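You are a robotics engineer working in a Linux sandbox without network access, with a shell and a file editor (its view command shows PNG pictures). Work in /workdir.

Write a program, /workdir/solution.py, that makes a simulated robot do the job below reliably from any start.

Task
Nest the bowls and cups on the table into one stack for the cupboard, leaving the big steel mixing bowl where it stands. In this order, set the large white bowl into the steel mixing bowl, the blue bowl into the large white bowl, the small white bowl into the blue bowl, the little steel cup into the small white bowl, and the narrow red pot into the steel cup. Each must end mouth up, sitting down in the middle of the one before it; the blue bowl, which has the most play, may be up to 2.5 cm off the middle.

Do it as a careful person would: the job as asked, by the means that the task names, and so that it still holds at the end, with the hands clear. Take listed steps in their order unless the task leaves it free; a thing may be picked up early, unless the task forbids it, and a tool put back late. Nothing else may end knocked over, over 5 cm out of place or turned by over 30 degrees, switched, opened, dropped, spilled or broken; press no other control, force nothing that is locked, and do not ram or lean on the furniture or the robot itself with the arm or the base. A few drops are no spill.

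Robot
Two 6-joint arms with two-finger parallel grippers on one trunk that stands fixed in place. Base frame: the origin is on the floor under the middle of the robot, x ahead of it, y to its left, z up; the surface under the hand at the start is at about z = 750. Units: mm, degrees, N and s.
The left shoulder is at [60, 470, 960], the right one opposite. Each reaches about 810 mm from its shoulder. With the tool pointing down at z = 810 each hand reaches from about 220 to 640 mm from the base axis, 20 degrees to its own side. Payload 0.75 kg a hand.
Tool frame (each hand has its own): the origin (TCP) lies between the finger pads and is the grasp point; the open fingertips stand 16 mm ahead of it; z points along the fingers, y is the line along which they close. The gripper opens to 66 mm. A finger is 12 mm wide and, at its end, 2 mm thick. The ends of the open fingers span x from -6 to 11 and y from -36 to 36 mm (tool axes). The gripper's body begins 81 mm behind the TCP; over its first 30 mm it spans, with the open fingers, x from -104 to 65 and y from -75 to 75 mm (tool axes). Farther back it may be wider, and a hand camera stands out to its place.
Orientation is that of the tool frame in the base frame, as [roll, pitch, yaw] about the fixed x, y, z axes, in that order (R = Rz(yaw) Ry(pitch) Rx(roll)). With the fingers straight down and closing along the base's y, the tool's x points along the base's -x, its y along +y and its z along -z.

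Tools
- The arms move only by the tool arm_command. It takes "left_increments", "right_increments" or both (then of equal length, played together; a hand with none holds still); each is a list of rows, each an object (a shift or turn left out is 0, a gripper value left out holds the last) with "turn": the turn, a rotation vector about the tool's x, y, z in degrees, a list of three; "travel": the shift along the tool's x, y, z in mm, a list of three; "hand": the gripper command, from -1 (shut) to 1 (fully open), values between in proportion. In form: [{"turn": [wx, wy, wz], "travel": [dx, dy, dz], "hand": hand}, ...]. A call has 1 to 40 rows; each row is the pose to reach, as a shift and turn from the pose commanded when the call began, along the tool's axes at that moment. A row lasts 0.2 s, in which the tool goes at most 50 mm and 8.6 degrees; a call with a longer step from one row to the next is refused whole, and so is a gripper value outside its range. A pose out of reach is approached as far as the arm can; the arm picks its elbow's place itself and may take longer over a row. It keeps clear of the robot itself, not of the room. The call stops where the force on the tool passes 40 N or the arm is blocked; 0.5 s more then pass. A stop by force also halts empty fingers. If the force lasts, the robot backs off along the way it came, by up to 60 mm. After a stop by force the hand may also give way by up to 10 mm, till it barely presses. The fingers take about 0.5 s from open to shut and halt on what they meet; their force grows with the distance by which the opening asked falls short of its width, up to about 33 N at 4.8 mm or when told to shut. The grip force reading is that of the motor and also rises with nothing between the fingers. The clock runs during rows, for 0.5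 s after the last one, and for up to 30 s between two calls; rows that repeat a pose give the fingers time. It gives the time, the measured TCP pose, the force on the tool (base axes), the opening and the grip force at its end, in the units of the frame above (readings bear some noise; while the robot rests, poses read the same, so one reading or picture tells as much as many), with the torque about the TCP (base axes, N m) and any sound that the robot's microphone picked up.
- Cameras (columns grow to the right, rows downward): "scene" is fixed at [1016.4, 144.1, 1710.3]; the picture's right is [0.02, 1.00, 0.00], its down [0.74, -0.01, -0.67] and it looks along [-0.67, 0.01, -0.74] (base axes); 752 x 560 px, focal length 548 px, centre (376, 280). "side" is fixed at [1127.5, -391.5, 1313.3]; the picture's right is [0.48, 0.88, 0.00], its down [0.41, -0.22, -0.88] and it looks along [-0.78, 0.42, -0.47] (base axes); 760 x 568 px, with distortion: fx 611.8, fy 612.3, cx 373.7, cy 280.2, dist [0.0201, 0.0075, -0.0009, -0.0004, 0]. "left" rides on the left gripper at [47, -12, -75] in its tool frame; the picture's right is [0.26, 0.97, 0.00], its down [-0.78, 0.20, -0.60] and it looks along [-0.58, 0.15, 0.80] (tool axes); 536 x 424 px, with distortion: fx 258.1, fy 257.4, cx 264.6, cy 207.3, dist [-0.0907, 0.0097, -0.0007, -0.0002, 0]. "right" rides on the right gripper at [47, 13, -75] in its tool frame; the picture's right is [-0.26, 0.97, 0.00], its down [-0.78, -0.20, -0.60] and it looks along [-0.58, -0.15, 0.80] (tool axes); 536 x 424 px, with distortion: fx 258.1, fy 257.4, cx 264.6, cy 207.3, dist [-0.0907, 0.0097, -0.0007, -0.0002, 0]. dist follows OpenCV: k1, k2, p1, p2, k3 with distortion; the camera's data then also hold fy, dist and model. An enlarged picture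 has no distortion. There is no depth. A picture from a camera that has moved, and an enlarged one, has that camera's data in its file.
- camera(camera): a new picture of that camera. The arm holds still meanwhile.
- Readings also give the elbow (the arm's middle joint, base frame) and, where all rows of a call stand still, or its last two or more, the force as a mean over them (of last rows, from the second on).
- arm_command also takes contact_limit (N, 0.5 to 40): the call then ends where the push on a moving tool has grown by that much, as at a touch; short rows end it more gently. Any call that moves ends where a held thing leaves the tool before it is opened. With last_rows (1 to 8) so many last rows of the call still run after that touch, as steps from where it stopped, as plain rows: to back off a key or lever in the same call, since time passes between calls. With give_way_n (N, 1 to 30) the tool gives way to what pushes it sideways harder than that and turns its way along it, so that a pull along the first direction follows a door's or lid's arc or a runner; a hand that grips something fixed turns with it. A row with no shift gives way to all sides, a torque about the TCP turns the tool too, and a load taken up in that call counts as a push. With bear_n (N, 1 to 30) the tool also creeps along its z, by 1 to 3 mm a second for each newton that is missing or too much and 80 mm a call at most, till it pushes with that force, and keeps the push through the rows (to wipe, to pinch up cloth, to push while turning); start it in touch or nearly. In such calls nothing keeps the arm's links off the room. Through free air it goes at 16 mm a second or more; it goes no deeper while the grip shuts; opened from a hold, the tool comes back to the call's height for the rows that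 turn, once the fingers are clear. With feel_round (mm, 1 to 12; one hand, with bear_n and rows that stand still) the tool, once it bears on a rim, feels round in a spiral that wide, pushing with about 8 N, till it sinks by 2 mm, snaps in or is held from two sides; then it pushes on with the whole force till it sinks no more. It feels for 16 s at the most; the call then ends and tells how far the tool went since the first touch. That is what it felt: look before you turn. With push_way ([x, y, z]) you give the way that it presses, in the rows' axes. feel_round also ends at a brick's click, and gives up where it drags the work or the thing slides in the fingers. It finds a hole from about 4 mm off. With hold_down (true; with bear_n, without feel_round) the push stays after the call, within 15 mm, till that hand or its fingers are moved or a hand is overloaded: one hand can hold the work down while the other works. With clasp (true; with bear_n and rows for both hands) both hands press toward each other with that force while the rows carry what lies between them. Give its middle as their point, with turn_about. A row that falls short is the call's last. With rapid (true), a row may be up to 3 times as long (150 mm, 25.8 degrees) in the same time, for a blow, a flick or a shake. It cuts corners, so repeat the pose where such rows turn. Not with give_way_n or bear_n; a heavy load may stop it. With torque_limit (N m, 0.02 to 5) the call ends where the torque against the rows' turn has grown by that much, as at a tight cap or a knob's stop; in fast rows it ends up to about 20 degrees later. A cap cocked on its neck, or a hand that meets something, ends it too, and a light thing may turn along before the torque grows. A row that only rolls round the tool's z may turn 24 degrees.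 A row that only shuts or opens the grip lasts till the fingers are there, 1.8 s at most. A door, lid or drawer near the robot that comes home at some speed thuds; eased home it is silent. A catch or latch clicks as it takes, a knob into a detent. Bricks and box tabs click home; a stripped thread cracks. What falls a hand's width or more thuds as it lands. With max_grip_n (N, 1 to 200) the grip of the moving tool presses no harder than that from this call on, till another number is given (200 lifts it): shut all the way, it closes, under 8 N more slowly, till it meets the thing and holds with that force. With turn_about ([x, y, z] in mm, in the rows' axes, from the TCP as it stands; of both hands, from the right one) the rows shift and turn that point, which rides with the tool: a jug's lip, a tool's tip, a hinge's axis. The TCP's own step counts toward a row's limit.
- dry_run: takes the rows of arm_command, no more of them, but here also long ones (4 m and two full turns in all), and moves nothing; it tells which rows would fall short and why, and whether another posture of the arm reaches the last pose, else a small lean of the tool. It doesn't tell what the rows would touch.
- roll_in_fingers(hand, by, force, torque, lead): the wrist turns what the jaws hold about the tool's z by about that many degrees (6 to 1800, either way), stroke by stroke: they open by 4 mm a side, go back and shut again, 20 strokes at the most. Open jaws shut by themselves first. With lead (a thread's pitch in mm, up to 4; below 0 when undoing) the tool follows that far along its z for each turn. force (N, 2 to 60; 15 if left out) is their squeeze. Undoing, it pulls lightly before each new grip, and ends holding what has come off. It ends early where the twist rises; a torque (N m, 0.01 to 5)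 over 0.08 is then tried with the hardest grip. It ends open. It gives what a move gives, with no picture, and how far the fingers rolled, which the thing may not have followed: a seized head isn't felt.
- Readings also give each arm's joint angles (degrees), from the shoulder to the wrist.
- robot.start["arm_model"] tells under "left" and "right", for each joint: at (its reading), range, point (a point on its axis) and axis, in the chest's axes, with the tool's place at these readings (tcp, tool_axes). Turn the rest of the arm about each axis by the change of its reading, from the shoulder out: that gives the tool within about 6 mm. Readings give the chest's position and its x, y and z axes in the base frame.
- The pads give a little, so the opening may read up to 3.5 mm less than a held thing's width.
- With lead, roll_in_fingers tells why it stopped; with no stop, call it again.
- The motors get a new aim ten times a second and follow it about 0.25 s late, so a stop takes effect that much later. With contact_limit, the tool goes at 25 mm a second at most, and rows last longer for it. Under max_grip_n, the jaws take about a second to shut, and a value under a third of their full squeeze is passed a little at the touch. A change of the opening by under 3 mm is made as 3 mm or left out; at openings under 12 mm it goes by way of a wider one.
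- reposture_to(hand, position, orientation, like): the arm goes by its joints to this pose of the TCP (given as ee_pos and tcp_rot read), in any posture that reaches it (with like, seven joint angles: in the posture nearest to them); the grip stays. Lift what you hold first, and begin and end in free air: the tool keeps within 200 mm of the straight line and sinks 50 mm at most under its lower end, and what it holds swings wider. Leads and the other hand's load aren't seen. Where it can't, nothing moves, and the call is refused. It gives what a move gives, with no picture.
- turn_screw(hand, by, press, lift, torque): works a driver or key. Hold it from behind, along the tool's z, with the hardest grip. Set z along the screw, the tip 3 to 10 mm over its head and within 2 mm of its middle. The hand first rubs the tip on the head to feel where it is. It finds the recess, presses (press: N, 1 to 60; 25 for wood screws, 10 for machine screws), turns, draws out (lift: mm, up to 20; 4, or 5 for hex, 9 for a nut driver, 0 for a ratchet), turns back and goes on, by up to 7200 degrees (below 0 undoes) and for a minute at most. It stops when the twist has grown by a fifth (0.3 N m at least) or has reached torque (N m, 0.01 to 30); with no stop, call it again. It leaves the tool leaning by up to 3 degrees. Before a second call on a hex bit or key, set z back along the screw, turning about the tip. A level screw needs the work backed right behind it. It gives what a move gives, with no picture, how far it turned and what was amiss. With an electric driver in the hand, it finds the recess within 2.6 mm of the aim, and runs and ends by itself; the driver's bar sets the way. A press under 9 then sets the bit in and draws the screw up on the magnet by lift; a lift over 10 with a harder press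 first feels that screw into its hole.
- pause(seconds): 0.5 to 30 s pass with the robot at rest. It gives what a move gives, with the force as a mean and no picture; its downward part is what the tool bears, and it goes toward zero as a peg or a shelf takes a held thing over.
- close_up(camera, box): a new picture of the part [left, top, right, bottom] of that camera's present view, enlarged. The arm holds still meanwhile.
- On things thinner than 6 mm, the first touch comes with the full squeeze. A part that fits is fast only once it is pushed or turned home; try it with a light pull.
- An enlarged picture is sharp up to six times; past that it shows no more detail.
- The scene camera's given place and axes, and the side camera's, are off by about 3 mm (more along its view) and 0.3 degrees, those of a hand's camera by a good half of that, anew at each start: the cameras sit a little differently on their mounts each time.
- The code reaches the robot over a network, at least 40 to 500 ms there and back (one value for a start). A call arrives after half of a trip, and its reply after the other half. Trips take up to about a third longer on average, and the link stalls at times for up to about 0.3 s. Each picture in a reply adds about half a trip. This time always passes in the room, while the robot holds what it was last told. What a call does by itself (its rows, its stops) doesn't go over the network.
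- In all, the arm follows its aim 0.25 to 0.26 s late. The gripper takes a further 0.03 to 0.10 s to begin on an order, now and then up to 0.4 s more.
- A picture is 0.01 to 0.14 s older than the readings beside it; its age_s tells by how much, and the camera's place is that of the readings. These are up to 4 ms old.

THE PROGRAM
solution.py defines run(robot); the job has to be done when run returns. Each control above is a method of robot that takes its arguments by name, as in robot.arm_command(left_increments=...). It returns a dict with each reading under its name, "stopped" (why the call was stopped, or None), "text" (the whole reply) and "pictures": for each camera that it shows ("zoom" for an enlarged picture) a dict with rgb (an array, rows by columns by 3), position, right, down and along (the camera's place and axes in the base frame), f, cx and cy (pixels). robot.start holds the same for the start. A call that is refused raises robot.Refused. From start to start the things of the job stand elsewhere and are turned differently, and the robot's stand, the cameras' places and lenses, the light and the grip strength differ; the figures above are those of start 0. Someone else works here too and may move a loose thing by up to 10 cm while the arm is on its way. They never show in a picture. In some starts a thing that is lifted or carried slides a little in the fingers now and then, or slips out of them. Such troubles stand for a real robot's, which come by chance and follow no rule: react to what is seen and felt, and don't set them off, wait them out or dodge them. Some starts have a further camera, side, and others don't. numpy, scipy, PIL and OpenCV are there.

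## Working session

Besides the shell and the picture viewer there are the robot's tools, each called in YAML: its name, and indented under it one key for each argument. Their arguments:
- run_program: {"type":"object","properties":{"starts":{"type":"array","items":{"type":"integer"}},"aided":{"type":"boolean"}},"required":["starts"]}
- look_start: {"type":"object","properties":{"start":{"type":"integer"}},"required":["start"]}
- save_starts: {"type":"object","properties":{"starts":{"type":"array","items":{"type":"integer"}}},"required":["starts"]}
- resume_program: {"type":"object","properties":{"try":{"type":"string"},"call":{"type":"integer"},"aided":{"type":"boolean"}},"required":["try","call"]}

Start 0 reads:
clock: 0.0
left_ee_pos: [360.7, 676.2, 1046.4]
left_tcp_rot: [-178.9, -2.0, -180.0]
left_contact_force: [-0.8, -0.3, -0.5]
left_torque: [0.01, -0.03, 0.04]
left_finger_gap: 66.0
left_finger_force: 0.1
left_joint angles: [-34.3, 2.5, 0.0, 89.6, -0.2, 90.2, -34.4]
left_elbow: [120.1, 510.9, 1257.0]
right_ee_pos: [293.6, -198.9, 1107.0]
right_tcp_rot: [-179.5, -0.4, -179.9]
right_contact_force: [0.0, -0.2, -0.1]
right_torque: [-0.01, -0.07, -0.01]
right_finger_gap: 66.0
right_finger_force: 0.0
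right_joint angles: [49.3, 0.9, 0.0, 80.0, 0.0, 99.8, 49.1]
right_elbow: [102.0, -421.1, 1258.9]
chest position: [0.1, 0.1, 959.9]
chest axes: [[1.0, 0.0, 0.0], [0.0, 1.0, 0.0], [0.0, 0.0, 1.0]]
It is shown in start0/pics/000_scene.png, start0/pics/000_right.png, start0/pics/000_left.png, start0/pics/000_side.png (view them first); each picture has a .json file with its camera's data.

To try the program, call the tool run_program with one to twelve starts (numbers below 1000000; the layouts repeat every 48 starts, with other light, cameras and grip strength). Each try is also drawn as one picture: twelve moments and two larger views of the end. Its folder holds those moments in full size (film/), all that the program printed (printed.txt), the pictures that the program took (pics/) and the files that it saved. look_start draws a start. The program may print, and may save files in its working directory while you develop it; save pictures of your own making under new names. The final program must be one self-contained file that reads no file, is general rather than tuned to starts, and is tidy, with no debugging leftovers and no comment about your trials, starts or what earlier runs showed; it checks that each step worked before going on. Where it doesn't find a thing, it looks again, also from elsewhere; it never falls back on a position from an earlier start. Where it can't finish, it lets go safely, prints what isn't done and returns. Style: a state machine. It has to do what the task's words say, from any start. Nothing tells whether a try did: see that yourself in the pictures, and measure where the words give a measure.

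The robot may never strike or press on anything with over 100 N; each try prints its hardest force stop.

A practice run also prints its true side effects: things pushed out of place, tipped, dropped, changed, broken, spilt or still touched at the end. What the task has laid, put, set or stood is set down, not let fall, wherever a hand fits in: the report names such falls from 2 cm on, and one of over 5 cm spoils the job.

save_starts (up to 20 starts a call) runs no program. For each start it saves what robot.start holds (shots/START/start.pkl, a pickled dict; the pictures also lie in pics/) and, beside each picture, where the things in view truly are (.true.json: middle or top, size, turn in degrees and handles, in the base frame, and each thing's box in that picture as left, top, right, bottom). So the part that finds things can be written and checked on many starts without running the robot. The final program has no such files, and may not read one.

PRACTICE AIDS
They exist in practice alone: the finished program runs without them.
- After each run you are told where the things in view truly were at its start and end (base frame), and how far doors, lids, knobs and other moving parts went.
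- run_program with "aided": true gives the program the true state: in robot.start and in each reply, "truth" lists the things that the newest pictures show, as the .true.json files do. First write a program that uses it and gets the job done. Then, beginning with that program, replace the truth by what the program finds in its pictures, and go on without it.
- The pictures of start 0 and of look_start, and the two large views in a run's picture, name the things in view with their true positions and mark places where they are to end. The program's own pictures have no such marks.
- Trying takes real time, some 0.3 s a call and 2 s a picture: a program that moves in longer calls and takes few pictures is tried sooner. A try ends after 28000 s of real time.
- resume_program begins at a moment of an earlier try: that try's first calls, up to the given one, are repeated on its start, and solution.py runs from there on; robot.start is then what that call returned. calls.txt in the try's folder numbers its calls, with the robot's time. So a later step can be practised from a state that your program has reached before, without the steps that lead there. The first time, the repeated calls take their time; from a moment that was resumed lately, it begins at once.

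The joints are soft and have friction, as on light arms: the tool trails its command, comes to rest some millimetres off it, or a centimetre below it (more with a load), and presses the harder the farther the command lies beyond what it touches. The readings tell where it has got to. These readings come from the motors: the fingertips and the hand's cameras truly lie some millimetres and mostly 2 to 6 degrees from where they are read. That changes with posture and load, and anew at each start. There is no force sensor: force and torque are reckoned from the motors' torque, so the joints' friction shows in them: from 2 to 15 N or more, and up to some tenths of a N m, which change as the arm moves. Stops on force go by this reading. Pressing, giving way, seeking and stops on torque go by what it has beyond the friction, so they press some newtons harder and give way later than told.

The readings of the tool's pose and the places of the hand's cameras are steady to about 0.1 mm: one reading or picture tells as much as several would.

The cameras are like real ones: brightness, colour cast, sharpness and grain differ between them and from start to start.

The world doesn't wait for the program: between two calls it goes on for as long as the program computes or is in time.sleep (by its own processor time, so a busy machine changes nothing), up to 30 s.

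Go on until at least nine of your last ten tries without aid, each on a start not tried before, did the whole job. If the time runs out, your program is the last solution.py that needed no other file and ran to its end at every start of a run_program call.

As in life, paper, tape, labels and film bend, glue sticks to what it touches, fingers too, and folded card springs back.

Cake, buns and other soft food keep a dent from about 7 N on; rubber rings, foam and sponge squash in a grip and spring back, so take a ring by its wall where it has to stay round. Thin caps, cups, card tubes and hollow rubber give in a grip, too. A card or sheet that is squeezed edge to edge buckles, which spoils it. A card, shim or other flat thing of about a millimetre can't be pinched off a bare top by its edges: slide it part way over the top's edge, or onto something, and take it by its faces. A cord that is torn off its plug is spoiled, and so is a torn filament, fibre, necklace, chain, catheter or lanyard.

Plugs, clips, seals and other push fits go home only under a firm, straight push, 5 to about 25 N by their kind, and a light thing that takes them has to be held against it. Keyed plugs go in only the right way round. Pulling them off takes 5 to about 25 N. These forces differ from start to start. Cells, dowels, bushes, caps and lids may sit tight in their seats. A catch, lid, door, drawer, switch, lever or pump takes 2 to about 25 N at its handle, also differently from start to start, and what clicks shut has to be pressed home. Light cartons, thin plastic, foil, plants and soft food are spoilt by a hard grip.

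```bash
cd /workdir && ls -laR . | head -50 && cat start0/pics/*.json && nproc && free -g && python3 -c "import cv2, scipy, numpy; print(cv2.__version__, scipy.__version__, numpy.__version__)"
```

```text
.:
total 16
drwxr-xr-x  4 agent agent 4096 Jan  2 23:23 .
drwxr-xr-x 22 root  root  4096 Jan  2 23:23 ..
drwxr-xr-x  2 agent agent 4096 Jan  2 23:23 pics
drwxr-xr-x  3 agent agent 4096 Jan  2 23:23 start0

./pics:
total 8
drwxr-xr-x 2 agent agent 4096 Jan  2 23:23 .
drwxr-xr-x 4 agent agent 4096 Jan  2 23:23 ..

./start0:
total 12
drwxr-xr-x 3 agent agent 4096 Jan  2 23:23 .
drwxr-xr-x 4 agent agent 4096 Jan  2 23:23 ..
drwxr-xr-x 2 agent agent 4096 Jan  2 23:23 pics

./start0/pics:
total 1752
drwxr-xr-x 2 agent agent   4096 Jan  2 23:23 .
drwxr-xr-x 3 agent agent   4096 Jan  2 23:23 ..
-rw-r--r-- 1 agent agent    275 Jan  1  1970 000_left.json
-rw-r--r-- 1 agent agent 280656 Jan  1  1970 000_left.png
-rw-r--r-- 1 agent agent    279 Jan  1  1970 000_right.json
-rw-r--r-- 1 agent agent 357248 Jan  1  1970 000_right.png
-rw-r--r-- 1 agent agent    195 Jan  1  1970 000_scene.json
-rw-r--r-- 1 agent agent 546859 Jan  1  1970 000_scene.png
-rw-r--r-- 1 agent agent    275 Jan  1  1970 000_side.json
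-rw-r--r-- 1 agent agent 574097 Jan  1  1970 000_side.png
{"position": [316.5, 665.1, 1123.5], "right": [-0.2561, 0.9666, -0.0107], "down": [0.7956, 0.217, 0.5656], "along": [0.549, 0.1363, -0.8246], "f": 258.1, "cx": 264.6, "cy": 207.3, "fy": 257.4, "dist": [-0.0907, 0.0097, -0.0007, -0.0002, 0], "model": "radial", "age_s": 0.026}{"position": [245.9, -185.6, 1182.2], "right": [0.2538, 0.9672, -0.0108], "down": [0.7798, -0.1979, 0.5938], "along": [0.5722, -0.1591, -0.8045], "f": 258.1, "cx": 264.6, "cy": 207.3, "fy": 257.4, "dist": [-0.0907, 0.0097, -0.0007, -0.0002, 0], "model": "radial", "age_s": 0.049}{"position": [1016.4, 144.1, 1710.3], "right": [0.0185, 0.9998, 0.0], "down": [0.7443, -0.0138, -0.6677], "along": [-0.6675, 0.0124, -0.7445], "f": 547.6, "cx": 376.0, "cy": 280.0, "age_s": 0.09}{"position": [1127.5, -391.5, 1313.3], "right": [0.4797, 0.8774, 0.0], "down": [0.409, -0.2236, -0.8847], "along": [-0.7763, 0.4244, -0.4661], "f": 611.8, "cx": 373.7, "cy": 280.2, "fy": 612.3, "dist": [0.0201, 0.0075, -0.0009, -0.0004, 0], "model": "radial", "age_s": 0.088}2
               total        used        free      shared  buff/cache   available
Mem:               3           0           3           0           0           3
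Swap:              0           0           0
4.12.0 1.16.1 2.3.5
```

View /workdir/start0/pics/000_scene.png

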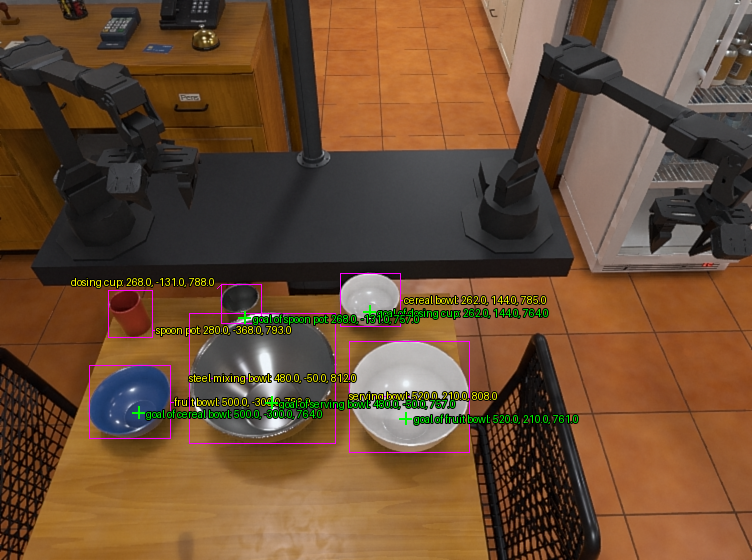

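View /workdir/start0/pics/000_right.png

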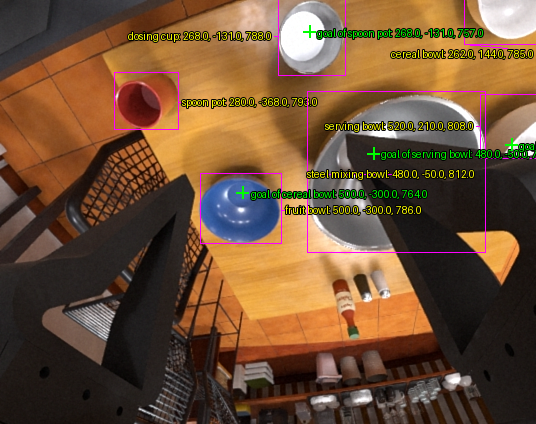

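View /workdir/start0/pics/000_left.png

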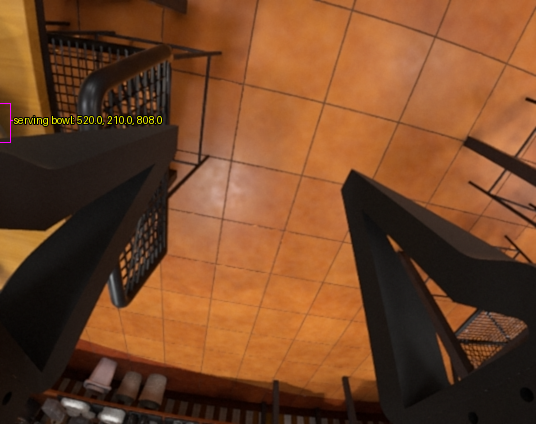

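View /workdir/start0/pics/000_side.png

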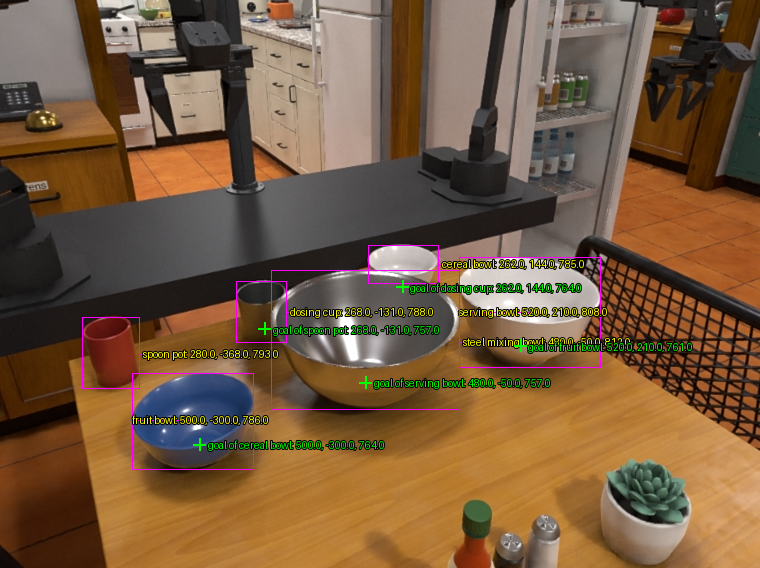

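save_starts:
  starts: [0,1,2,3,4,5,6,7,8,9,10,11,12,13,14,15,16,17,18,19]

```text
shots/0: start.pkl, pics/000_scene.true.json, pics/000_right.true.json, pics/000_left.true.json, pics/000_side.true.json
shots/1: start.pkl, pics/000_scene.true.json, pics/000_right.true.json, pics/000_left.true.json, pics/000_side.true.json
shots/2: start.pkl, pics/000_scene.true.json, pics/000_right.true.json, pics/000_left.true.json, pics/000_side.true.json
shots/3: start.pkl, pics/000_scene.true.json, pics/000_right.true.json, pics/000_left.true.json, pics/000_side.true.json
shots/4: start.pkl, pics/000_scene.true.json, pics/000_right.true.json, pics/000_left.true.json, pics/000_side.true.json
shots/5: start.pkl, pics/000_scene.true.json, pics/000_right.true.json, pics/000_left.true.json, pics/000_side.true.json
shots/6: start.pkl, pics/000_scene.true.json, pics/000_right.true.json, pics/000_left.true.json, pics/000_side.true.json
shots/7: start.pkl, pics/000_scene.true.json, pics/000_right.true.json, pics/000_left.true.json, pics/000_side.true.json
shots/8: start.pkl, pics/000_scene.true.json, pics/000_right.true.json, pics/000_left.true.json, pics/000_side.true.json
shots/9: start.pkl, pics/000_scene.true.json, pics/000_right.true.json, pics/000_left.true.json, pics/000_side.true.json
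shots/10: start.pkl, pics/000_scene.true.json, pics/000_right.true.json, pics/000_left.true.json, pics/000_side.true.json
shots/11: start.pkl, pics/000_scene.true.json, pics/000_right.true.json, pics/000_left.true.json, pics/000_side.true.json
shots/12: start.pkl, pics/000_scene.true.json, pics/000_right.true.json, pics/000_left.true.json, pics/000_side.true.json
shots/13: start.pkl, pics/000_scene.true.json, pics/000_right.true.json, pics/000_left.true.json, pics/000_side.true.json
shots/14: start.pkl, pics/000_scene.true.json, pics/000_right.true.json, pics/000_left.true.json, pics/000_side.true.json
shots/15: start.pkl, pics/000_scene.true.json, pics/000_right.true.json, pics/000_left.true.json, pics/000_side.true.json
shots/16: start.pkl, pics/000_scene.true.json, pics/000_right.true.json, pics/000_left.true.json, pics/000_side.true.json
shots/17: start.pkl, pics/000_scene.true.json, pics/000_right.true.json, pics/000_left.true.json, pics/000_side.true.json
shots/18: start.pkl, pics/000_scene.true.json, pics/000_right.true.json, pics/000_left.true.json, pics/000_side.true.json
shots/19: start.pkl, pics/000_scene.true.json, pics/000_right.true.json, pics/000_left.true.json, pics/000_side.true.json
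```

```bash
cd /workdir && ls shots/0 shots/0/pics && cat shots/0/pics/000_scene.true.json && echo && cat shots/0/pics/000_side.true.json && python3 -c "
import pickle, numpy as np
s=pickle.load(open('shots/0/start.pkl','rb'))
for k,v in s.items():
    if k=='pictures':
        for c,p in v.items():
            print(c,{a:(b if a!='rgb' else b.shape) for a,b in p.items()})
    else: print(k,repr(v))
"
```

```text
shots/0:
pics
start.pkl

shots/0/pics:
000_left.json
000_left.png
000_left.true.json
000_right.json
000_right.png
000_right.true.json
000_scene.json
000_scene.png
000_scene.true.json
000_side.json
000_side.png
000_side.true.json
{"time_s": 0.0, "things": [{"name": "serving bowl", "centre": [520.0, 210.0, 808.0], "size": [210.0, 200.0, 116.0], "yaw": -90.0, "tilt": 0, "foot_top_z": [750.0, 866.0], "box": [349, 341, 469, 452]}, {"name": "mixing bowl", "top": [480.0, -50.0, 754.0], "size": [89.0, 89.0], "yaw": -90.0}, {"name": "fruit bowl", "centre": [500.0, -300.0, 786.0], "size": [144.0, 137.0, 71.0], "yaw": -90.0, "tilt": 0, "foot_top_z": [750.0, 821.0], "box": [89, 365, 170, 438]}, {"name": "serving bowl", "top": [520.0, 210.0, 761.0], "size": [75.0, 75.0], "yaw": -90.0}, {"name": "cereal bowl", "centre": [262.0, 144.0, 785.0], "size": [128.0, 122.0, 69.0], "yaw": -94.0, "tilt": 0, "foot_top_z": [750.0, 819.0], "box": [340, 273, 400, 326]}, {"name": "fruit bowl", "top": [500.0, -300.0, 761.0], "size": [55.0, 55.0], "yaw": -90.0}, {"name": "dosing cup", "centre": [268.0, -131.0, 788.0], "size": [80.0, 76.0, 75.0], "yaw": 14.0, "tilt": 0, "foot_top_z": [750.0, 825.0], "box": [221, 284, 261, 323]}, {"name": "bowl", "top": [262.0, 144.0, 761.0], "size": [48.0, 48.0], "yaw": -94.0}, {"name": "spoon pot", "centre": [280.0, -368.0, 793.0], "size": [64.0, 61.0, 85.0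], "yaw": -77.0, "tilt": 0, "foot_top_z": [750.0, 835.0], "box": [108, 290, 152, 337]}, {"name": "grinder cup", "top": [268.0, -131.0, 754.0], "size": [47.0, 47.0], "yaw": 14.0}, {"name": "steel mixing bowl", "centre": [480.0, -50.0, 812.0], "size": [260.0, 256.0, 125.0], "yaw": -90.0, "tilt": 0, "foot_top_z": [750.0, 875.0], "box": [189, 313, 335, 443]}]}
{"time_s": 0.0, "things": [{"name": "serving bowl", "centre": [520.0, 210.0, 808.0], "size": [210.0, 200.0, 116.0], "yaw": -90.0, "tilt": 0, "foot_top_z": [750.0, 866.0], "box": [459, 257, 600, 367]}, {"name": "mixing bowl", "top": [480.0, -50.0, 754.0], "size": [89.0, 89.0], "yaw": -90.0}, {"name": "fruit bowl", "centre": [500.0, -300.0, 786.0], "size": [144.0, 137.0, 71.0], "yaw": -90.0, "tilt": 0, "foot_top_z": [750.0, 821.0], "box": [132, 373, 253, 469]}, {"name": "serving bowl", "top": [520.0, 210.0, 761.0], "size": [75.0, 75.0], "yaw": -90.0}, {"name": "cereal bowl", "centre": [262.0, 144.0, 785.0], "size": [128.0, 122.0, 69.0], "yaw": -94.0, "tilt": 0, "foot_top_z": [750.0, 819.0], "box": [368, 245, 438, 283]}, {"name": "fruit bowl", "top": [500.0, -300.0, 761.0], "size": [55.0, 55.0], "yaw": -90.0}, {"name": "dosing cup", "centre": [268.0, -131.0, 788.0], "size": [80.0, 76.0, 75.0], "yaw": 14.0, "tilt": 0, "foot_top_z": [750.0, 825.0], "box": [236, 281, 286, 342]}, {"name": "bowl", "top": [262.0, 144.0, 761.0], "size": [48.0, 48.0], "yaw": -94.0}, {"name": "spoon pot", "centre": [280.0, -368.0, 793.0], "size": [64.0, 61.0, 85.0], "yaw": -77.0, "tilt": 0, "foot_top_z": [750.0, 835.0], "box": [82, 317, 139, 388]}, {"name": "grinder cup", "top": [268.0, -131.0, 754.0], "size": [47.0, 47.0], "yaw": 14.0}, {"name": "steel mixing bowl", "centre": [480.0, -50.0, 812.0], "size": [260.0, 256.0, 125.0], "yaw": -90.0, "tilt":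 0, "foot_top_z": [750.0, 875.0], "box": [271, 270, 459, 409]}]}stopped None
text 'clock: 0.0\nleft_ee_pos: [360.7, 676.2, 1046.4]\nleft_tcp_rot: [-178.9, -2.0, -180.0]\nleft_contact_force: [-0.8, -0.3, -0.5]\nleft_torque: [0.01, -0.03, 0.04]\nleft_finger_gap: 66.0\nleft_finger_force: 0.1\nleft_joint angles: [-34.3, 2.5, 0.0, 89.6, -0.2, 90.2, -34.4]\nleft_elbow: [120.1, 510.9, 1257.0]\nright_ee_pos: [293.6, -198.9, 1107.0]\nright_tcp_rot: [-179.5, -0.4, -179.9]\nright_contact_force: [0.0, -0.2, -0.1]\nright_torque: [-0.01, -0.07, -0.01]\nright_finger_gap: 66.0\nright_finger_force: 0.0\nright_joint angles: [49.3, 0.9, 0.0, 80.0, 0.0, 99.8, 49.1]\nright_elbow: [102.0, -421.1, 1258.9]\nchest position: [0.1, 0.1, 959.9]\nchest axes: [[1.0, 0.0, 0.0], [0.0, 1.0, 0.0], [0.0, 0.0, 1.0]]'
clock 0.0
left_ee_pos [360.7, 676.2, 1046.4]
left_tcp_rot [-178.9, -2.0, -180.0]
left_contact_force [-0.8, -0.3, -0.5]
left_torque [0.01, -0.03, 0.04]
left_finger_gap 66.0
left_finger_force 0.1
left_joint angles [-34.3, 2.5, 0.0, 89.6, -0.2, 90.2, -34.4]
left_elbow [120.1, 510.9, 1257.0]
right_ee_pos [293.6, -198.9, 1107.0]
right_tcp_rot [-179.5, -0.4, -179.9]
right_contact_force [0.0, -0.2, -0.1]
right_torque [-0.01, -0.07, -0.01]
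right_finger_gap 66.0
right_finger_force 0.0
right_joint angles [49.3, 0.9, 0.0, 80.0, 0.0, 99.8, 49.1]
right_elbow [102.0, -421.1, 1258.9]
chest position [0.1, 0.1, 959.9]
chest axes [[1.0, 0.0, 0.0], [0.0, 1.0, 0.0], [0.0, 0.0, 1.0]]
scene {'position': array([1016.4,  144.1, 1710.3]), 'right': array([0.0185, 0.9998, 0.    ]), 'down': array([ 0.7443, -0.0138, -0.6677]), 'along': array([-0.6675,  0.0124, -0.7445]), 'f': 547.6, 'cx': 376.0, 'cy': 280.0, 'age_s': 0.09, 'rgb': (560, 752, 3)}
right {'position': array([ 245.9, -185.6, 1182.2]), 'right': array([ 0.2538,  0.9672, -0.0108]), 'down': array([ 0.7798, -0.1979,  0.5938]), 'along': array([ 0.5722, -0.1591, -0.8045]), 'f': 258.1, 'cx': 264.6, 'cy': 207.3, 'fy': 257.4, 'dist': array([-0.0907,  0.0097, -0.0007, -0.0002,  0.    ]), 'model': 'radial', 'age_s': 0.049, 'rgb': (424, 536, 3)}
left {'position': array([ 316.5,  665.1, 1123.5]), 'right': array([-0.2561,  0.9666, -0.0107]), 'down': array([0.7956, 0.217 , 0.5656]), 'along': array([ 0.549 ,  0.1363, -0.8246]), 'f': 258.1, 'cx': 264.6, 'cy': 207.3, 'fy': 257.4, 'dist': array([-0.0907,  0.0097, -0.0007, -0.0002,  0.    ]), 'model': 'radial', 'age_s': 0.026, 'rgb': (424, 536, 3)}
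side {'position': array([1127.5, -391.5, 1313.3]), 'right': array([0.4797, 0.8774, 0.    ]), 'down': array([ 0.409 , -0.2236, -0.8847]), 'along': array([-0.7763,  0.4244, -0.4661]), 'f': 611.8, 'cx': 373.7, 'cy': 280.2, 'fy': 612.3, 'dist': array([ 0.0201,  0.0075, -0.0009, -0.0004,  0.    ]), 'model': 'radial', 'age_s': 0.088, 'rgb': (568, 760, 3)}
arm_model {'left': {'at': [-34.33, 2.54, 0.0, 89.58, -0.23, 90.18, -34.4], 'range': [[-175.0, 175.0], [-104.0, 70.0], [0.0, 0.0], [2.0, 178.0], [-175.0, 175.0], [-105.0, 126.0], [-175.0, 175.0]], 'point': [[60.0, 470.0, -48.0], [60.0, 470.0, 0.0], [60.0, 470.0, 0.0], [120.1, 511.1, 297.1], [285.2, 623.8, 289.6], [367.7, 680.1, 285.9], [364.0, 678.1, 181.3]], 'axis': [[0.0, 0.0, -1.0], [-0.564, 0.8258, 0.0], [0.0, 0.0, 0.0], [-0.564, 0.8258, 0.0], [-0.8252, -0.5636, 0.0371], [-0.5639, 0.8259, 0.004], [0.0354, 0.0194, 0.9992]], 'slides': [False, False, False, False, False, False, False], 'tcp': [360.7, 676.3, 86.3], 'tool_axes': [[-0.9994, 0.0007, 0.0346], [0.0, 0.9998, -0.0194], [-0.0347, -0.0194, -0.9992]]}, 'right': {'at': [49.3, 0.88, 0.0, 79.99, -0.03, 99.8, 49.12], 'range': [[-175.0, 175.0], [-104.0, 70.0], [0.0, 0.0], [2.0, 178.0], [-175.0, 175.0], [-105.0, 126.0], [-175.0, 175.0]], 'point': [[60.0, -470.0, -48.1], [60.0, -470.0, 0.0], [60.0, -470.0, 0.0], [101.8, -421.4, 299.1], [230.6, -271.7, 330.8], [295.0, -196.8, 346.7], [294.2, -197.8, 241.9]], 'axis': [[0.0, 0.0, 1.0], [-0.7581, 0.6521, 0.0], [0.0, 0.0, 0.0], [-0.7581, 0.6521, 0.0], [0.6439, 0.7485, 0.1587], [-0.7581, 0.6522, -0.0005], [-0.0073, -0.0093, -0.9999]], 'slides': [False, False, False, False, False, False, False], 'tcp': [293.6, -198.7, 146.9], 'tool_axes': [[-1.0, -0.0021, 0.0065], [-0.0022, 1.0, -0.0092], [-0.0065, -0.0093, -0.9999]]}}
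```

save_starts:
  starts: [20,21,22,23,24,25,26,27,28,29,30,31,32,33,34,35,36,37,38,39]

```text
shots/20: start.pkl, pics/000_scene.true.json, pics/000_right.true.json, pics/000_left.true.json, pics/000_side.true.json
shots/21: start.pkl, pics/000_scene.true.json, pics/000_right.true.json, pics/000_left.true.json, pics/000_side.true.json
shots/22: start.pkl, pics/000_scene.true.json, pics/000_right.true.json, pics/000_left.true.json, pics/000_side.true.json
shots/23: start.pkl, pics/000_scene.true.json, pics/000_right.true.json, pics/000_left.true.json, pics/000_side.true.json
shots/24: start.pkl, pics/000_scene.true.json, pics/000_right.true.json, pics/000_left.true.json, pics/000_side.true.json
shots/25: start.pkl, pics/000_scene.true.json, pics/000_right.true.json, pics/000_left.true.json, pics/000_side.true.json
shots/26: start.pkl, pics/000_scene.true.json, pics/000_right.true.json, pics/000_left.true.json, pics/000_side.true.json
shots/27: start.pkl, pics/000_scene.true.json, pics/000_right.true.json, pics/000_left.true.json, pics/000_side.true.json
shots/28: start.pkl, pics/000_scene.true.json, pics/000_right.true.json, pics/000_left.true.json, pics/000_side.true.json
shots/29: start.pkl, pics/000_scene.true.json, pics/000_right.true.json, pics/000_left.true.json, pics/000_side.true.json
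shots/30: start.pkl, pics/000_scene.true.json, pics/000_right.true.json, pics/000_left.true.json, pics/000_side.true.json
shots/31: start.pkl, pics/000_scene.true.json, pics/000_right.true.json, pics/000_left.true.json, pics/000_side.true.json
shots/32: start.pkl, pics/000_scene.true.json, pics/000_right.true.json, pics/000_left.true.json, pics/000_side.true.json
shots/33: start.pkl, pics/000_scene.true.json, pics/000_right.true.json, pics/000_left.true.json, pics/000_side.true.json
shots/34: start.pkl, pics/000_scene.true.json, pics/000_right.true.json, pics/000_left.true.json, pics/000_side.true.json
shots/35: start.pkl, pics/000_scene.true.json, pics/000_right.true.json, pics/000_left.true.json, pics/000_side.true.json
shots/36: start.pkl, pics/000_scene.true.json, pics/000_right.true.json, pics/000_left.true.json, pics/000_side.true.json
shots/37: start.pkl, pics/000_scene.true.json, pics/000_right.true.json, pics/000_left.true.json, pics/000_side.true.json
shots/38: start.pkl, pics/000_scene.true.json, pics/000_right.true.json, pics/000_left.true.json, pics/000_side.true.json
shots/39: start.pkl, pics/000_scene.true.json, pics/000_right.true.json, pics/000_left.true.json, pics/000_side.true.json
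```

```bash
cd /workdir && cat > util.py <<'E'
import pickle, json, numpy as np, glob, os
NAMES=['steel mixing bowl','serving bowl','fruit bowl','cereal bowl','dosing cup','spoon pot']
def load(i):
    s=pickle.load(open(f'shots/{i}/start.pkl','rb'))
    T={}
    for f in glob.glob(f'shots/{i}/pics/*.true.json'):
        for t in json.load(open(f))['things']:
            if 'centre' in t: T[t['name']]=t
    return s,T
E
python3 -c "
from util import *
for i in range(20):
    s,T=load(i)
    print(i,list(s['pictures']),s['pictures']['scene']['position'],s['pictures']['scene']['along'],s['pictures']['scene']['f'],s['pictures']['side']['position'],s['left_ee_pos'],s['right_ee_pos'],s['chest position'], s['arm_model']['left']['point'][1])
    for n,t in T.items(): print('    ',n,t['centre'],t['size'],t['yaw'],t['foot_top_z'])
"
```

```text
0 ['scene', 'right', 'left', 'side'] [1016.4  144.1 1710.3] [-0.6675  0.0124 -0.7445] 547.6 [1127.5 -391.5 1313.3] [360.7, 676.2, 1046.4] [293.6, -198.9, 1107.0] [0.1, 0.1, 959.9] [60.0, 470.0, 0.0]
     serving bowl [520.0, 210.0, 808.0] [210.0, 200.0, 116.0] -90.0 [750.0, 866.0]
     fruit bowl [500.0, -300.0, 786.0] [144.0, 137.0, 71.0] -90.0 [750.0, 821.0]
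     cereal bowl [262.0, 144.0, 785.0] [128.0, 122.0, 69.0] -94.0 [750.0, 819.0]
     dosing cup [268.0, -131.0, 788.0] [80.0, 76.0, 75.0] 14.0 [750.0, 825.0]
     spoon pot [280.0, -368.0, 793.0] [64.0, 61.0, 85.0] -77.0 [750.0, 835.0]
     steel mixing bowl [480.0, -50.0, 812.0] [260.0, 256.0, 125.0] -90.0 [750.0, 875.0]
1 ['scene', 'right', 'left', 'side'] [ 794.9 -283.4 1625.2] [-0.4693  0.3501 -0.8107] 533.7 [ 549.8 -771.6 1148.9] [358.0, 216.4, 1060.6] [283.3, -64.8, 1098.7] [0.0, -0.0, 960.1] [60.0, 470.0, 0.0]
     serving bowl [520.0, 310.0, 808.0] [210.0, 200.0, 116.0] -90.0 [750.0, 866.0]
     fruit bowl [500.0, -200.0, 786.0] [144.0, 137.0, 71.0] -90.0 [750.0, 821.0]
     cereal bowl [262.0, 263.0, 785.0] [128.0, 122.0, 69.0] -97.0 [750.0, 819.0]
     dosing cup [285.0, 51.0, 788.0] [80.0, 76.0, 75.0] -8.0 [750.0, 825.0]
     spoon pot [236.0, -63.0, 793.0] [64.0, 61.0, 85.0] 132.0 [750.0, 835.0]
     steel mixing bowl [480.0, 50.0, 812.0] [260.0, 256.0, 125.0] -90.0 [750.0, 875.0]
2 ['scene', 'right', 'left', 'side'] [ 616.1 -451.  1615.8] [-0.2738  0.5158 -0.8118] 527.4 [1113.9  -49.7 1314.3] [308.3, 175.3, 1060.3] [273.9, -95.6, 1094.7] [0.0, 0.0, 959.9] [60.0, 470.0, 0.0]
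     serving bowl [520.0, 310.0, 808.0] [210.0, 200.0, 116.0] -90.0 [750.0, 866.0]
     fruit bowl [500.0, -200.0, 786.0] [144.0, 137.0, 71.0] -90.0 [750.0, 821.0]
     cereal bowl [253.0, 284.0, 785.0] [128.0, 122.0, 69.0] 91.0 [750.0, 819.0]
     dosing cup [281.0, -36.0, 788.0] [80.0, 76.0, 75.0] 176.0 [750.0, 825.0]
     spoon pot [251.0, -270.0, 793.0] [64.0, 61.0, 85.0] 154.0 [750.0, 835.0]
     steel mixing bowl [480.0, 50.0, 812.0] [260.0, 256.0, 125.0] -90.0 [750.0, 875.0]
3 ['scene', 'right', 'left', 'side'] [ 695.6 -535.3 1623.8] [-0.2829  0.5441 -0.7899] 545.7 [1602.   679.1 1395.4] [311.6, 734.3, 1048.2] [324.6, -141.7, 1060.5] [-0.0, -0.0, 959.9] [60.0, 470.0, 0.0]
     serving bowl [570.0, 260.0, 808.0] [210.0, 200.0, 116.0] -90.0 [750.0, 866.0]
     fruit bowl [550.0, -250.0, 786.0] [144.0, 137.0, 71.0] -90.0 [750.0, 821.0]
     cereal bowl [297.0, 240.0, 785.0] [128.0, 122.0, 69.0] -94.0 [750.0, 819.0]
     dosing cup [292.0, 23.0, 788.0] [80.0, 76.0, 75.0] 32.0 [750.0, 825.0]
     spoon pot [294.0, -284.0, 793.0] [64.0, 61.0, 85.0] 28.0 [750.0, 835.0]
     steel mixing bowl [530.0, 0.0, 812.0] [260.0, 256.0, 125.0] -90.0 [750.0, 875.0]
4 ['scene', 'right', 'left', 'side'] [ 769.   436.2 1573.7] [-0.4615 -0.482  -0.7448] 632.9 [ 832.2 -750.1 1087.2] [324.7, 143.1, 1060.8] [322.1, -147.1, 1060.3] [0.1, -0.1, 960.1] [60.0, 470.0, 0.0]
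     serving bowl [520.0, 210.0, 808.0] [210.0, 200.0, 116.0] -90.0 [750.0, 866.0]
     fruit bowl [500.0, -300.0, 786.0] [144.0, 137.0, 71.0] -90.0 [750.0, 821.0]
     cereal bowl [300.0, 160.0, 785.0] [128.0, 122.0, 69.0] -90.0 [750.0, 819.0]
     dosing cup [271.0, -40.0, 788.0] [80.0, 76.0, 75.0] -70.0 [750.0, 825.0]
     spoon pot [256.0, -148.0, 793.0] [64.0, 61.0, 85.0] 151.0 [750.0, 835.0]
     steel mixing bowl [480.0, -50.0, 812.0] [260.0, 256.0, 125.0] -90.0 [750.0, 875.0]
5 ['scene', 'right', 'left', 'side'] [ 840.4  322.6 1616. ] [-0.5005 -0.3477 -0.7929] 573.1 [ 955.9 -623.6 1146.1] [322.2, 146.5, 1061.0] [265.8, -116.9, 1107.7] [0.1, 0.1, 959.9] [60.0, 470.0, 0.0]
     serving bowl [570.0, 260.0, 808.0] [210.0, 200.0, 116.0] -90.0 [750.0, 866.0]
     fruit bowl [550.0, -250.0, 786.0] [144.0, 137.0, 71.0] -90.0 [750.0, 821.0]
     cereal bowl [306.0, 229.0, 785.0] [128.0, 122.0, 69.0] -91.0 [750.0, 819.0]
     dosing cup [288.0, 9.0, 788.0] [80.0, 76.0, 75.0] 21.0 [750.0, 825.0]
     spoon pot [280.0, -336.0, 793.0] [64.0, 61.0, 85.0] -21.0 [750.0, 835.0]
     steel mixing bowl [530.0, 0.0, 812.0] [260.0, 256.0, 125.0] -90.0 [750.0, 875.0]
6 ['scene', 'right', 'left', 'side'] [ 684.4  767.5 1706.5] [-0.3649 -0.602  -0.7102] 753.1 [1338.5 -669.2 1306.8] [318.7, 728.0, 1072.5] [262.4, -123.9, 1094.3] [0.0, -0.0, 960.1] [60.0, 470.0, 0.0]
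     serving bowl [520.0, 260.0, 808.0] [210.0, 200.0, 116.0] -90.0 [750.0, 866.0]
     fruit bowl [500.0, -250.0, 786.0] [144.0, 137.0, 71.0] -90.0 [750.0, 821.0]
     cereal bowl [259.0, 323.0, 785.0] [128.0, 122.0, 69.0] -84.0 [750.0, 819.0]
     dosing cup [250.0, -91.0, 788.0] [80.0, 76.0, 75.0] -164.0 [750.0, 825.0]
     spoon pot [252.0, -344.0, 793.0] [64.0, 61.0, 85.0] 91.0 [750.0, 835.0]
     steel mixing bowl [480.0, 0.0, 812.0] [260.0, 256.0, 125.0] -90.0 [750.0, 875.0]
7 ['scene', 'right', 'left', 'side'] [1092.3  641.9 1708.5] [-0.5726 -0.4875 -0.6592] 769.3 [-326.3  539.5 1297.9] [303.5, 182.6, 1087.9] [282.8, -66.1, 1090.9] [-0.0, -0.3, 960.0] [60.0, 470.0, 0.0]
     serving bowl [520.0, 260.0, 808.0] [210.0, 200.0, 116.0] -90.0 [750.0, 866.0]
     fruit bowl [500.0, -250.0, 786.0] [144.0, 137.0, 71.0] -90.0 [750.0, 821.0]
     cereal bowl [267.0, 233.0, 785.0] [128.0, 122.0, 69.0] -92.0 [750.0, 819.0]
     dosing cup [266.0, 39.0, 788.0] [80.0, 76.0, 75.0] 18.0 [750.0, 825.0]
     spoon pot [253.0, -156.0, 793.0] [64.0, 61.0, 85.0] 60.0 [750.0, 835.0]
     steel mixing bowl [480.0, 0.0, 812.0] [260.0, 256.0, 125.0] -90.0 [750.0, 875.0]
8 ['scene', 'right', 'left', 'side'] [ 648.6 -566.8 1489.4] [-0.3159  0.6334 -0.7064] 584.1 [  390.7 -1144.7  1214.4] [297.4, 192.9, 1114.2] [278.9, -80.7, 1059.9] [0.3, 0.1, 959.8] [60.0, 470.0, 0.0]
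     serving bowl [520.0, 310.0, 808.0] [210.0, 200.0, 116.0] -90.0 [750.0, 866.0]
     fruit bowl [500.0, -200.0, 786.0] [144.0, 137.0, 71.0] -90.0 [750.0, 821.0]
     cereal bowl [264.0, 273.0, 785.0] [128.0, 122.0, 69.0] 176.0 [750.0, 819.0]
     dosing cup [262.0, 78.0, 788.0] [80.0, 76.0, 75.0] -50.0 [750.0, 825.0]
     spoon pot [236.0, -234.0, 793.0] [64.0, 61.0, 85.0] -17.0 [750.0, 835.0]
     steel mixing bowl [480.0, 50.0, 812.0] [260.0, 256.0, 125.0] -90.0 [750.0, 875.0]
9 ['scene', 'right', 'left', 'side'] [ 888.4  286.8 1553.2] [-0.5685 -0.3257 -0.7554] 649.5 [  766.2 -1100.1  1285.7] [322.2, 148.3, 1061.3] [326.4, -136.5, 1060.8] [0.0, 0.1, 959.9] [60.0, 470.0, 0.0]
     serving bowl [520.0, 260.0, 808.0] [210.0, 200.0, 116.0] -90.0 [750.0, 866.0]
     fruit bowl [500.0, -250.0, 786.0] [144.0, 137.0, 71.0] -90.0 [750.0, 821.0]
     cereal bowl [253.0, 183.0, 785.0] [128.0, 122.0, 69.0] -13.0 [750.0, 819.0]
     dosing cup [239.0, 39.0, 788.0] [80.0, 76.0, 75.0] 169.0 [750.0, 825.0]
     spoon pot [245.0, -330.0, 793.0] [64.0, 61.0, 85.0] 64.0 [750.0, 835.0]
     steel mixing bowl [480.0, 0.0, 812.0] [260.0, 256.0, 125.0] -90.0 [750.0, 875.0]
10 ['scene', 'right', 'left', 'side'] [ 924.4  647.4 1721.3] [-0.4676 -0.5252 -0.711 ] 769.3 [1068.6 -447.7 1377. ] [317.6, 727.9, 1048.6] [316.4, -159.3, 1082.3] [-0.3, 0.1, 960.0] [60.0, 470.0, 0.0]
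     serving bowl [570.0, 260.0, 808.0] [210.0, 200.0, 116.0] -90.0 [750.0, 866.0]
     fruit bowl [550.0, -250.0, 786.0] [144.0, 137.0, 71.0] -90.0 [750.0, 821.0]
     cereal bowl [301.0, 215.0, 785.0] [128.0, 122.0, 69.0] 8.0 [750.0, 819.0]
     dosing cup [303.0, -39.0, 788.0] [80.0, 76.0, 75.0] -57.0 [750.0, 825.0]
     spoon pot [329.0, -210.0, 793.0] [64.0, 61.0, 85.0] 70.0 [750.0, 835.0]
     steel mixing bowl [530.0, 0.0, 812.0] [260.0, 256.0, 125.0] -90.0 [750.0, 875.0]
11 ['scene', 'right', 'left', 'side'] [1016.5  251.1 1460.9] [-0.7387 -0.2881 -0.6094] 650.7 [ 260.7 -852.7 1184.2] [311.6, 168.7, 1082.0] [276.1, -89.6, 1059.8] [-0.0, -0.1, 960.0] [60.0, 470.0, 0.0]
     serving bowl [520.0, 260.0, 808.0] [210.0, 200.0, 116.0] -90.0 [750.0, 866.0]
     fruit bowl [500.0, -250.0, 786.0] [144.0, 137.0, 71.0] -90.0 [750.0, 821.0]
     cereal bowl [253.0, 252.0, 785.0] [128.0, 122.0, 69.0] -87.0 [750.0, 819.0]
     dosing cup [234.0, 10.0, 788.0] [80.0, 76.0, 75.0] 78.0 [750.0, 825.0]
     spoon pot [274.0, -206.0, 793.0] [64.0, 61.0, 85.0] -64.0 [750.0, 835.0]
     steel mixing bowl [480.0, 0.0, 812.0] [260.0, 256.0, 125.0] -90.0 [750.0, 875.0]
12 ['scene', 'right', 'left', 'side'] [ 747.2  514.5 1576.4] [-0.4199 -0.5241 -0.7409] 559.8 [1175.4   42.7 1313. ] [264.7, 120.3, 1110.9] [310.9, -170.8, 1116.3] [0.0, 0.1, 959.9] [60.0, 470.0, 0.0]
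     serving bowl [570.0, 260.0, 808.0] [210.0, 200.0, 116.0] -90.0 [750.0, 866.0]
     fruit bowl [550.0, -250.0, 786.0] [144.0, 137.0, 71.0] -90.0 [750.0, 821.0]
     cereal bowl [350.0, 210.0, 785.0] [128.0, 122.0, 69.0] -90.0 [750.0, 819.0]
     dosing cup [305.0, -179.0, 788.0] [80.0, 76.0, 75.0] -128.0 [750.0, 825.0]
     spoon pot [316.0, -306.0, 793.0] [64.0, 61.0, 85.0] -29.0 [750.0, 835.0]
     steel mixing bowl [530.0, 0.0, 812.0] [260.0, 256.0, 125.0] -90.0 [750.0, 875.0]
13 ['scene', 'right', 'left', 'side'] [1063.7  225.2 1692.1] [-0.7035 -0.0568 -0.7085] 541.2 [ 966. -553. 1378.] [351.2, 689.2, 1046.1] [296.3, -194.4, 1138.1] [-0.2, 0.0, 959.9] [60.0, 470.0, 0.0]
     serving bowl [520.0, 210.0, 808.0] [210.0, 200.0, 116.0] -90.0 [750.0, 866.0]
     fruit bowl [500.0, -300.0, 786.0] [144.0, 137.0, 71.0] -90.0 [750.0, 821.0]
     cereal bowl [260.0, 133.0, 785.0] [128.0, 122.0, 69.0] 95.0 [750.0, 819.0]
     dosing cup [269.0, -81.0, 788.0] [80.0, 76.0, 75.0] 115.0 [750.0, 825.0]
     spoon pot [246.0, -270.0, 793.0] [64.0, 61.0, 85.0] -120.0 [750.0, 835.0]
     steel mixing bowl [480.0, -50.0, 812.0] [260.0, 256.0, 125.0] -90.0 [750.0, 875.0]
14 ['scene', 'right', 'left', 'side'] [ 712.6 -411.2 1633.3] [-0.3654  0.4285 -0.8264] 524.9 [ 331.8  884.8 1197.8] [319.9, 151.4, 1060.4] [275.0, -92.2, 1059.8] [-0.2, -0.0, 959.9] [60.0, 470.0, 0.0]
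     serving bowl [520.0, 260.0, 808.0] [210.0, 200.0, 116.0] -90.0 [750.0, 866.0]
     fruit bowl [500.0, -250.0, 786.0] [144.0, 137.0, 71.0] -90.0 [750.0, 821.0]
     cereal bowl [300.0, 210.0, 785.0] [128.0, 122.0, 69.0] -90.0 [750.0, 819.0]
     dosing cup [261.0, 55.0, 788.0] [80.0, 76.0, 75.0] 79.0 [750.0, 825.0]
     spoon pot [280.0, -256.0, 793.0] [64.0, 61.0, 85.0] -14.0 [750.0, 835.0]
     steel mixing bowl [480.0, 0.0, 812.0] [260.0, 256.0, 125.0] -90.0 [750.0, 875.0]
15 ['scene', 'right', 'left', 'side'] [ 661.3 -403.1 1633.7] [-0.3176  0.4518 -0.8337] 542.5 [ 381.6 -795.1 1180.5] [410.9, 285.9, 1060.2] [282.4, -66.8, 1059.4] [-0.1, 0.1, 960.0] [60.0, 470.0, 0.0]
     serving bowl [520.0, 310.0, 808.0] [210.0, 200.0, 116.0] -90.0 [750.0, 866.0]
     fruit bowl [500.0, -200.0, 786.0] [144.0, 137.0, 71.0] -90.0 [750.0, 821.0]
     cereal bowl [300.0, 260.0, 785.0] [128.0, 122.0, 69.0] -90.0 [750.0, 819.0]
     dosing cup [251.0, 102.0, 788.0] [80.0, 76.0, 75.0] 163.0 [750.0, 825.0]
     spoon pot [279.0, -45.0, 793.0] [64.0, 61.0, 85.0] -49.0 [750.0, 835.0]
     steel mixing bowl [480.0, 50.0, 812.0] [260.0, 256.0, 125.0] -90.0 [750.0, 875.0]
16 ['scene', 'right', 'left', 'side'] [ 863.4  334.7 1565. ] [-0.5427 -0.4053 -0.7357] 629.7 [-193.5  655.2 1261.4] [282.7, 68.2, 1096.8] [264.8, -118.7, 1111.7] [-0.1, -0.2, 960.1] [60.0, 470.0, 0.0]
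     serving bowl [520.0, 210.0, 808.0] [210.0, 200.0, 116.0] -90.0 [750.0, 866.0]
     fruit bowl [500.0, -300.0, 786.0] [144.0, 137.0, 71.0] -90.0 [750.0, 821.0]
     cereal bowl [245.0, 120.0, 785.0] [128.0, 122.0, 69.0] -92.0 [750.0, 819.0]
     dosing cup [277.0, -14.0, 788.0] [80.0, 76.0, 75.0] -56.0 [750.0, 825.0]
     spoon pot [238.0, -293.0, 793.0] [64.0, 61.0, 85.0] 105.0 [750.0, 835.0]
     steel mixing bowl [480.0, -50.0, 812.0] [260.0, 256.0, 125.0] -90.0 [750.0, 875.0]
17 ['scene', 'right', 'left', 'side'] [ 718.8  567.7 1491.3] [-0.4351 -0.5857 -0.6838] 677.8 [-271.3  588.6 1250.7] [328.2, 134.3, 1060.3] [316.6, -159.4, 1060.5] [0.1, -0.1, 960.2] [60.0, 470.0, 0.0]
     serving bowl [520.0, 210.0, 808.0] [210.0, 200.0, 116.0] -90.0 [750.0, 866.0]
     fruit bowl [500.0, -300.0, 786.0] [144.0, 137.0, 71.0] -90.0 [750.0, 821.0]
     cereal bowl [254.0, 166.0, 785.0] [128.0, 122.0, 69.0] 89.0 [750.0, 819.0]
     dosing cup [277.0, -5.0, 788.0] [80.0, 76.0, 75.0] 177.0 [750.0, 825.0]
     spoon pot [265.0, -237.0, 793.0] [64.0, 61.0, 85.0] -33.0 [750.0, 835.0]
     steel mixing bowl [480.0, -50.0, 812.0] [260.0, 256.0, 125.0] -90.0 [750.0, 875.0]
18 ['scene', 'right', 'left', 'side'] [ 866.7  168.2 1647. ] [-0.5792 -0.2    -0.7903] 587.7 [  836.2 -1096.   1152.5] [266.2, 114.5, 1117.7] [278.9, -80.7, 1060.3] [-0.2, -0.1, 960.1] [60.0, 470.0, 0.0]
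     serving bowl [520.0, 260.0, 808.0] [210.0, 200.0, 116.0] -90.0 [750.0, 866.0]
     fruit bowl [500.0, -250.0, 786.0] [144.0, 137.0, 71.0] -90.0 [750.0, 821.0]
     cereal bowl [258.0, 151.0, 785.0] [128.0, 122.0, 69.0] -1.0 [750.0, 819.0]
     dosing cup [243.0, -12.0, 788.0] [80.0, 76.0, 75.0] 62.0 [750.0, 825.0]
     spoon pot [254.0, -147.0, 793.0] [64.0, 61.0, 85.0] -16.0 [750.0, 835.0]
     steel mixing bowl [480.0, 0.0, 812.0] [260.0, 256.0, 125.0] -90.0 [750.0, 875.0]
19 ['scene', 'right', 'left', 'side'] [ 877.4  170.6 1647.3] [-0.599  -0.1409 -0.7882] 592.5 [ 887.2  671.4 1298.4] [315.2, 162.9, 1081.8] [274.2, -93.8, 1060.3] [0.2, 0.0, 960.0] [60.0, 470.0, 0.0]
     serving bowl [520.0, 310.0, 808.0] [210.0, 200.0, 116.0] -90.0 [750.0, 866.0]
     fruit bowl [500.0, -200.0, 786.0] [144.0, 137.0, 71.0] -90.0 [750.0, 821.0]
     cereal bowl [300.0, 260.0, 785.0] [128.0, 122.0, 69.0] -90.0 [750.0, 819.0]
     dosing cup [254.0, 26.0, 788.0] [80.0, 76.0, 75.0] -168.0 [750.0, 825.0]
     spoon pot [276.0, -225.0, 793.0] [64.0, 61.0, 85.0] -6.0 [750.0, 835.0]
     steel mixing bowl [480.0, 50.0, 812.0] [260.0, 256.0, 125.0] -90.0 [750.0, 875.0]
```

save_starts:
  starts: [40,41,42,43,44,45,46,47,48,49,50,51,52,53,54,55,56,57,58,59]

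```text
shots/40: start.pkl, pics/000_scene.true.json, pics/000_right.true.json, pics/000_left.true.json, pics/000_side.true.json
shots/41: start.pkl, pics/000_scene.true.json, pics/000_right.true.json, pics/000_left.true.json, pics/000_side.true.json
shots/42: start.pkl, pics/000_scene.true.json, pics/000_right.true.json, pics/000_left.true.json, pics/000_side.true.json
shots/43: start.pkl, pics/000_scene.true.json, pics/000_right.true.json, pics/000_left.true.json, pics/000_side.true.json
shots/44: start.pkl, pics/000_scene.true.json, pics/000_right.true.json, pics/000_left.true.json, pics/000_side.true.json
shots/45: start.pkl, pics/000_scene.true.json, pics/000_right.true.json, pics/000_left.true.json, pics/000_side.true.json
shots/46: start.pkl, pics/000_scene.true.json, pics/000_right.true.json, pics/000_left.true.json, pics/000_side.true.json
shots/47: start.pkl, pics/000_scene.true.json, pics/000_right.true.json, pics/000_left.true.json, pics/000_side.true.json
shots/48: start.pkl, pics/000_scene.true.json, pics/000_right.true.json, pics/000_left.true.json, pics/000_side.true.json
shots/49: start.pkl, pics/000_scene.true.json, pics/000_right.true.json, pics/000_left.true.json, pics/000_side.true.json
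shots/50: start.pkl, pics/000_scene.true.json, pics/000_right.true.json, pics/000_left.true.json, pics/000_side.true.json
shots/51: start.pkl, pics/000_scene.true.json, pics/000_right.true.json, pics/000_left.true.json, pics/000_side.true.json
shots/52: start.pkl, pics/000_scene.true.json, pics/000_right.true.json, pics/000_left.true.json, pics/000_side.true.json
shots/53: start.pkl, pics/000_scene.true.json, pics/000_right.true.json, pics/000_left.true.json, pics/000_side.true.json
shots/54: start.pkl, pics/000_scene.true.json, pics/000_right.true.json, pics/000_left.true.json, pics/000_side.true.json
shots/55: start.pkl, pics/000_scene.true.json, pics/000_right.true.json, pics/000_left.true.json, pics/000_side.true.json
shots/56: start.pkl, pics/000_scene.true.json, pics/000_right.true.json, pics/000_left.true.json, pics/000_side.true.json
shots/57: start.pkl, pics/000_scene.true.json, pics/000_right.true.json, pics/000_left.true.json, pics/000_side.true.json
shots/58: start.pkl, pics/000_scene.true.json, pics/000_right.true.json, pics/000_left.true.json, pics/000_side.true.json
shots/59: start.pkl, pics/000_scene.true.json, pics/000_right.true.json, pics/000_left.true.json, pics/000_side.true.json
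```

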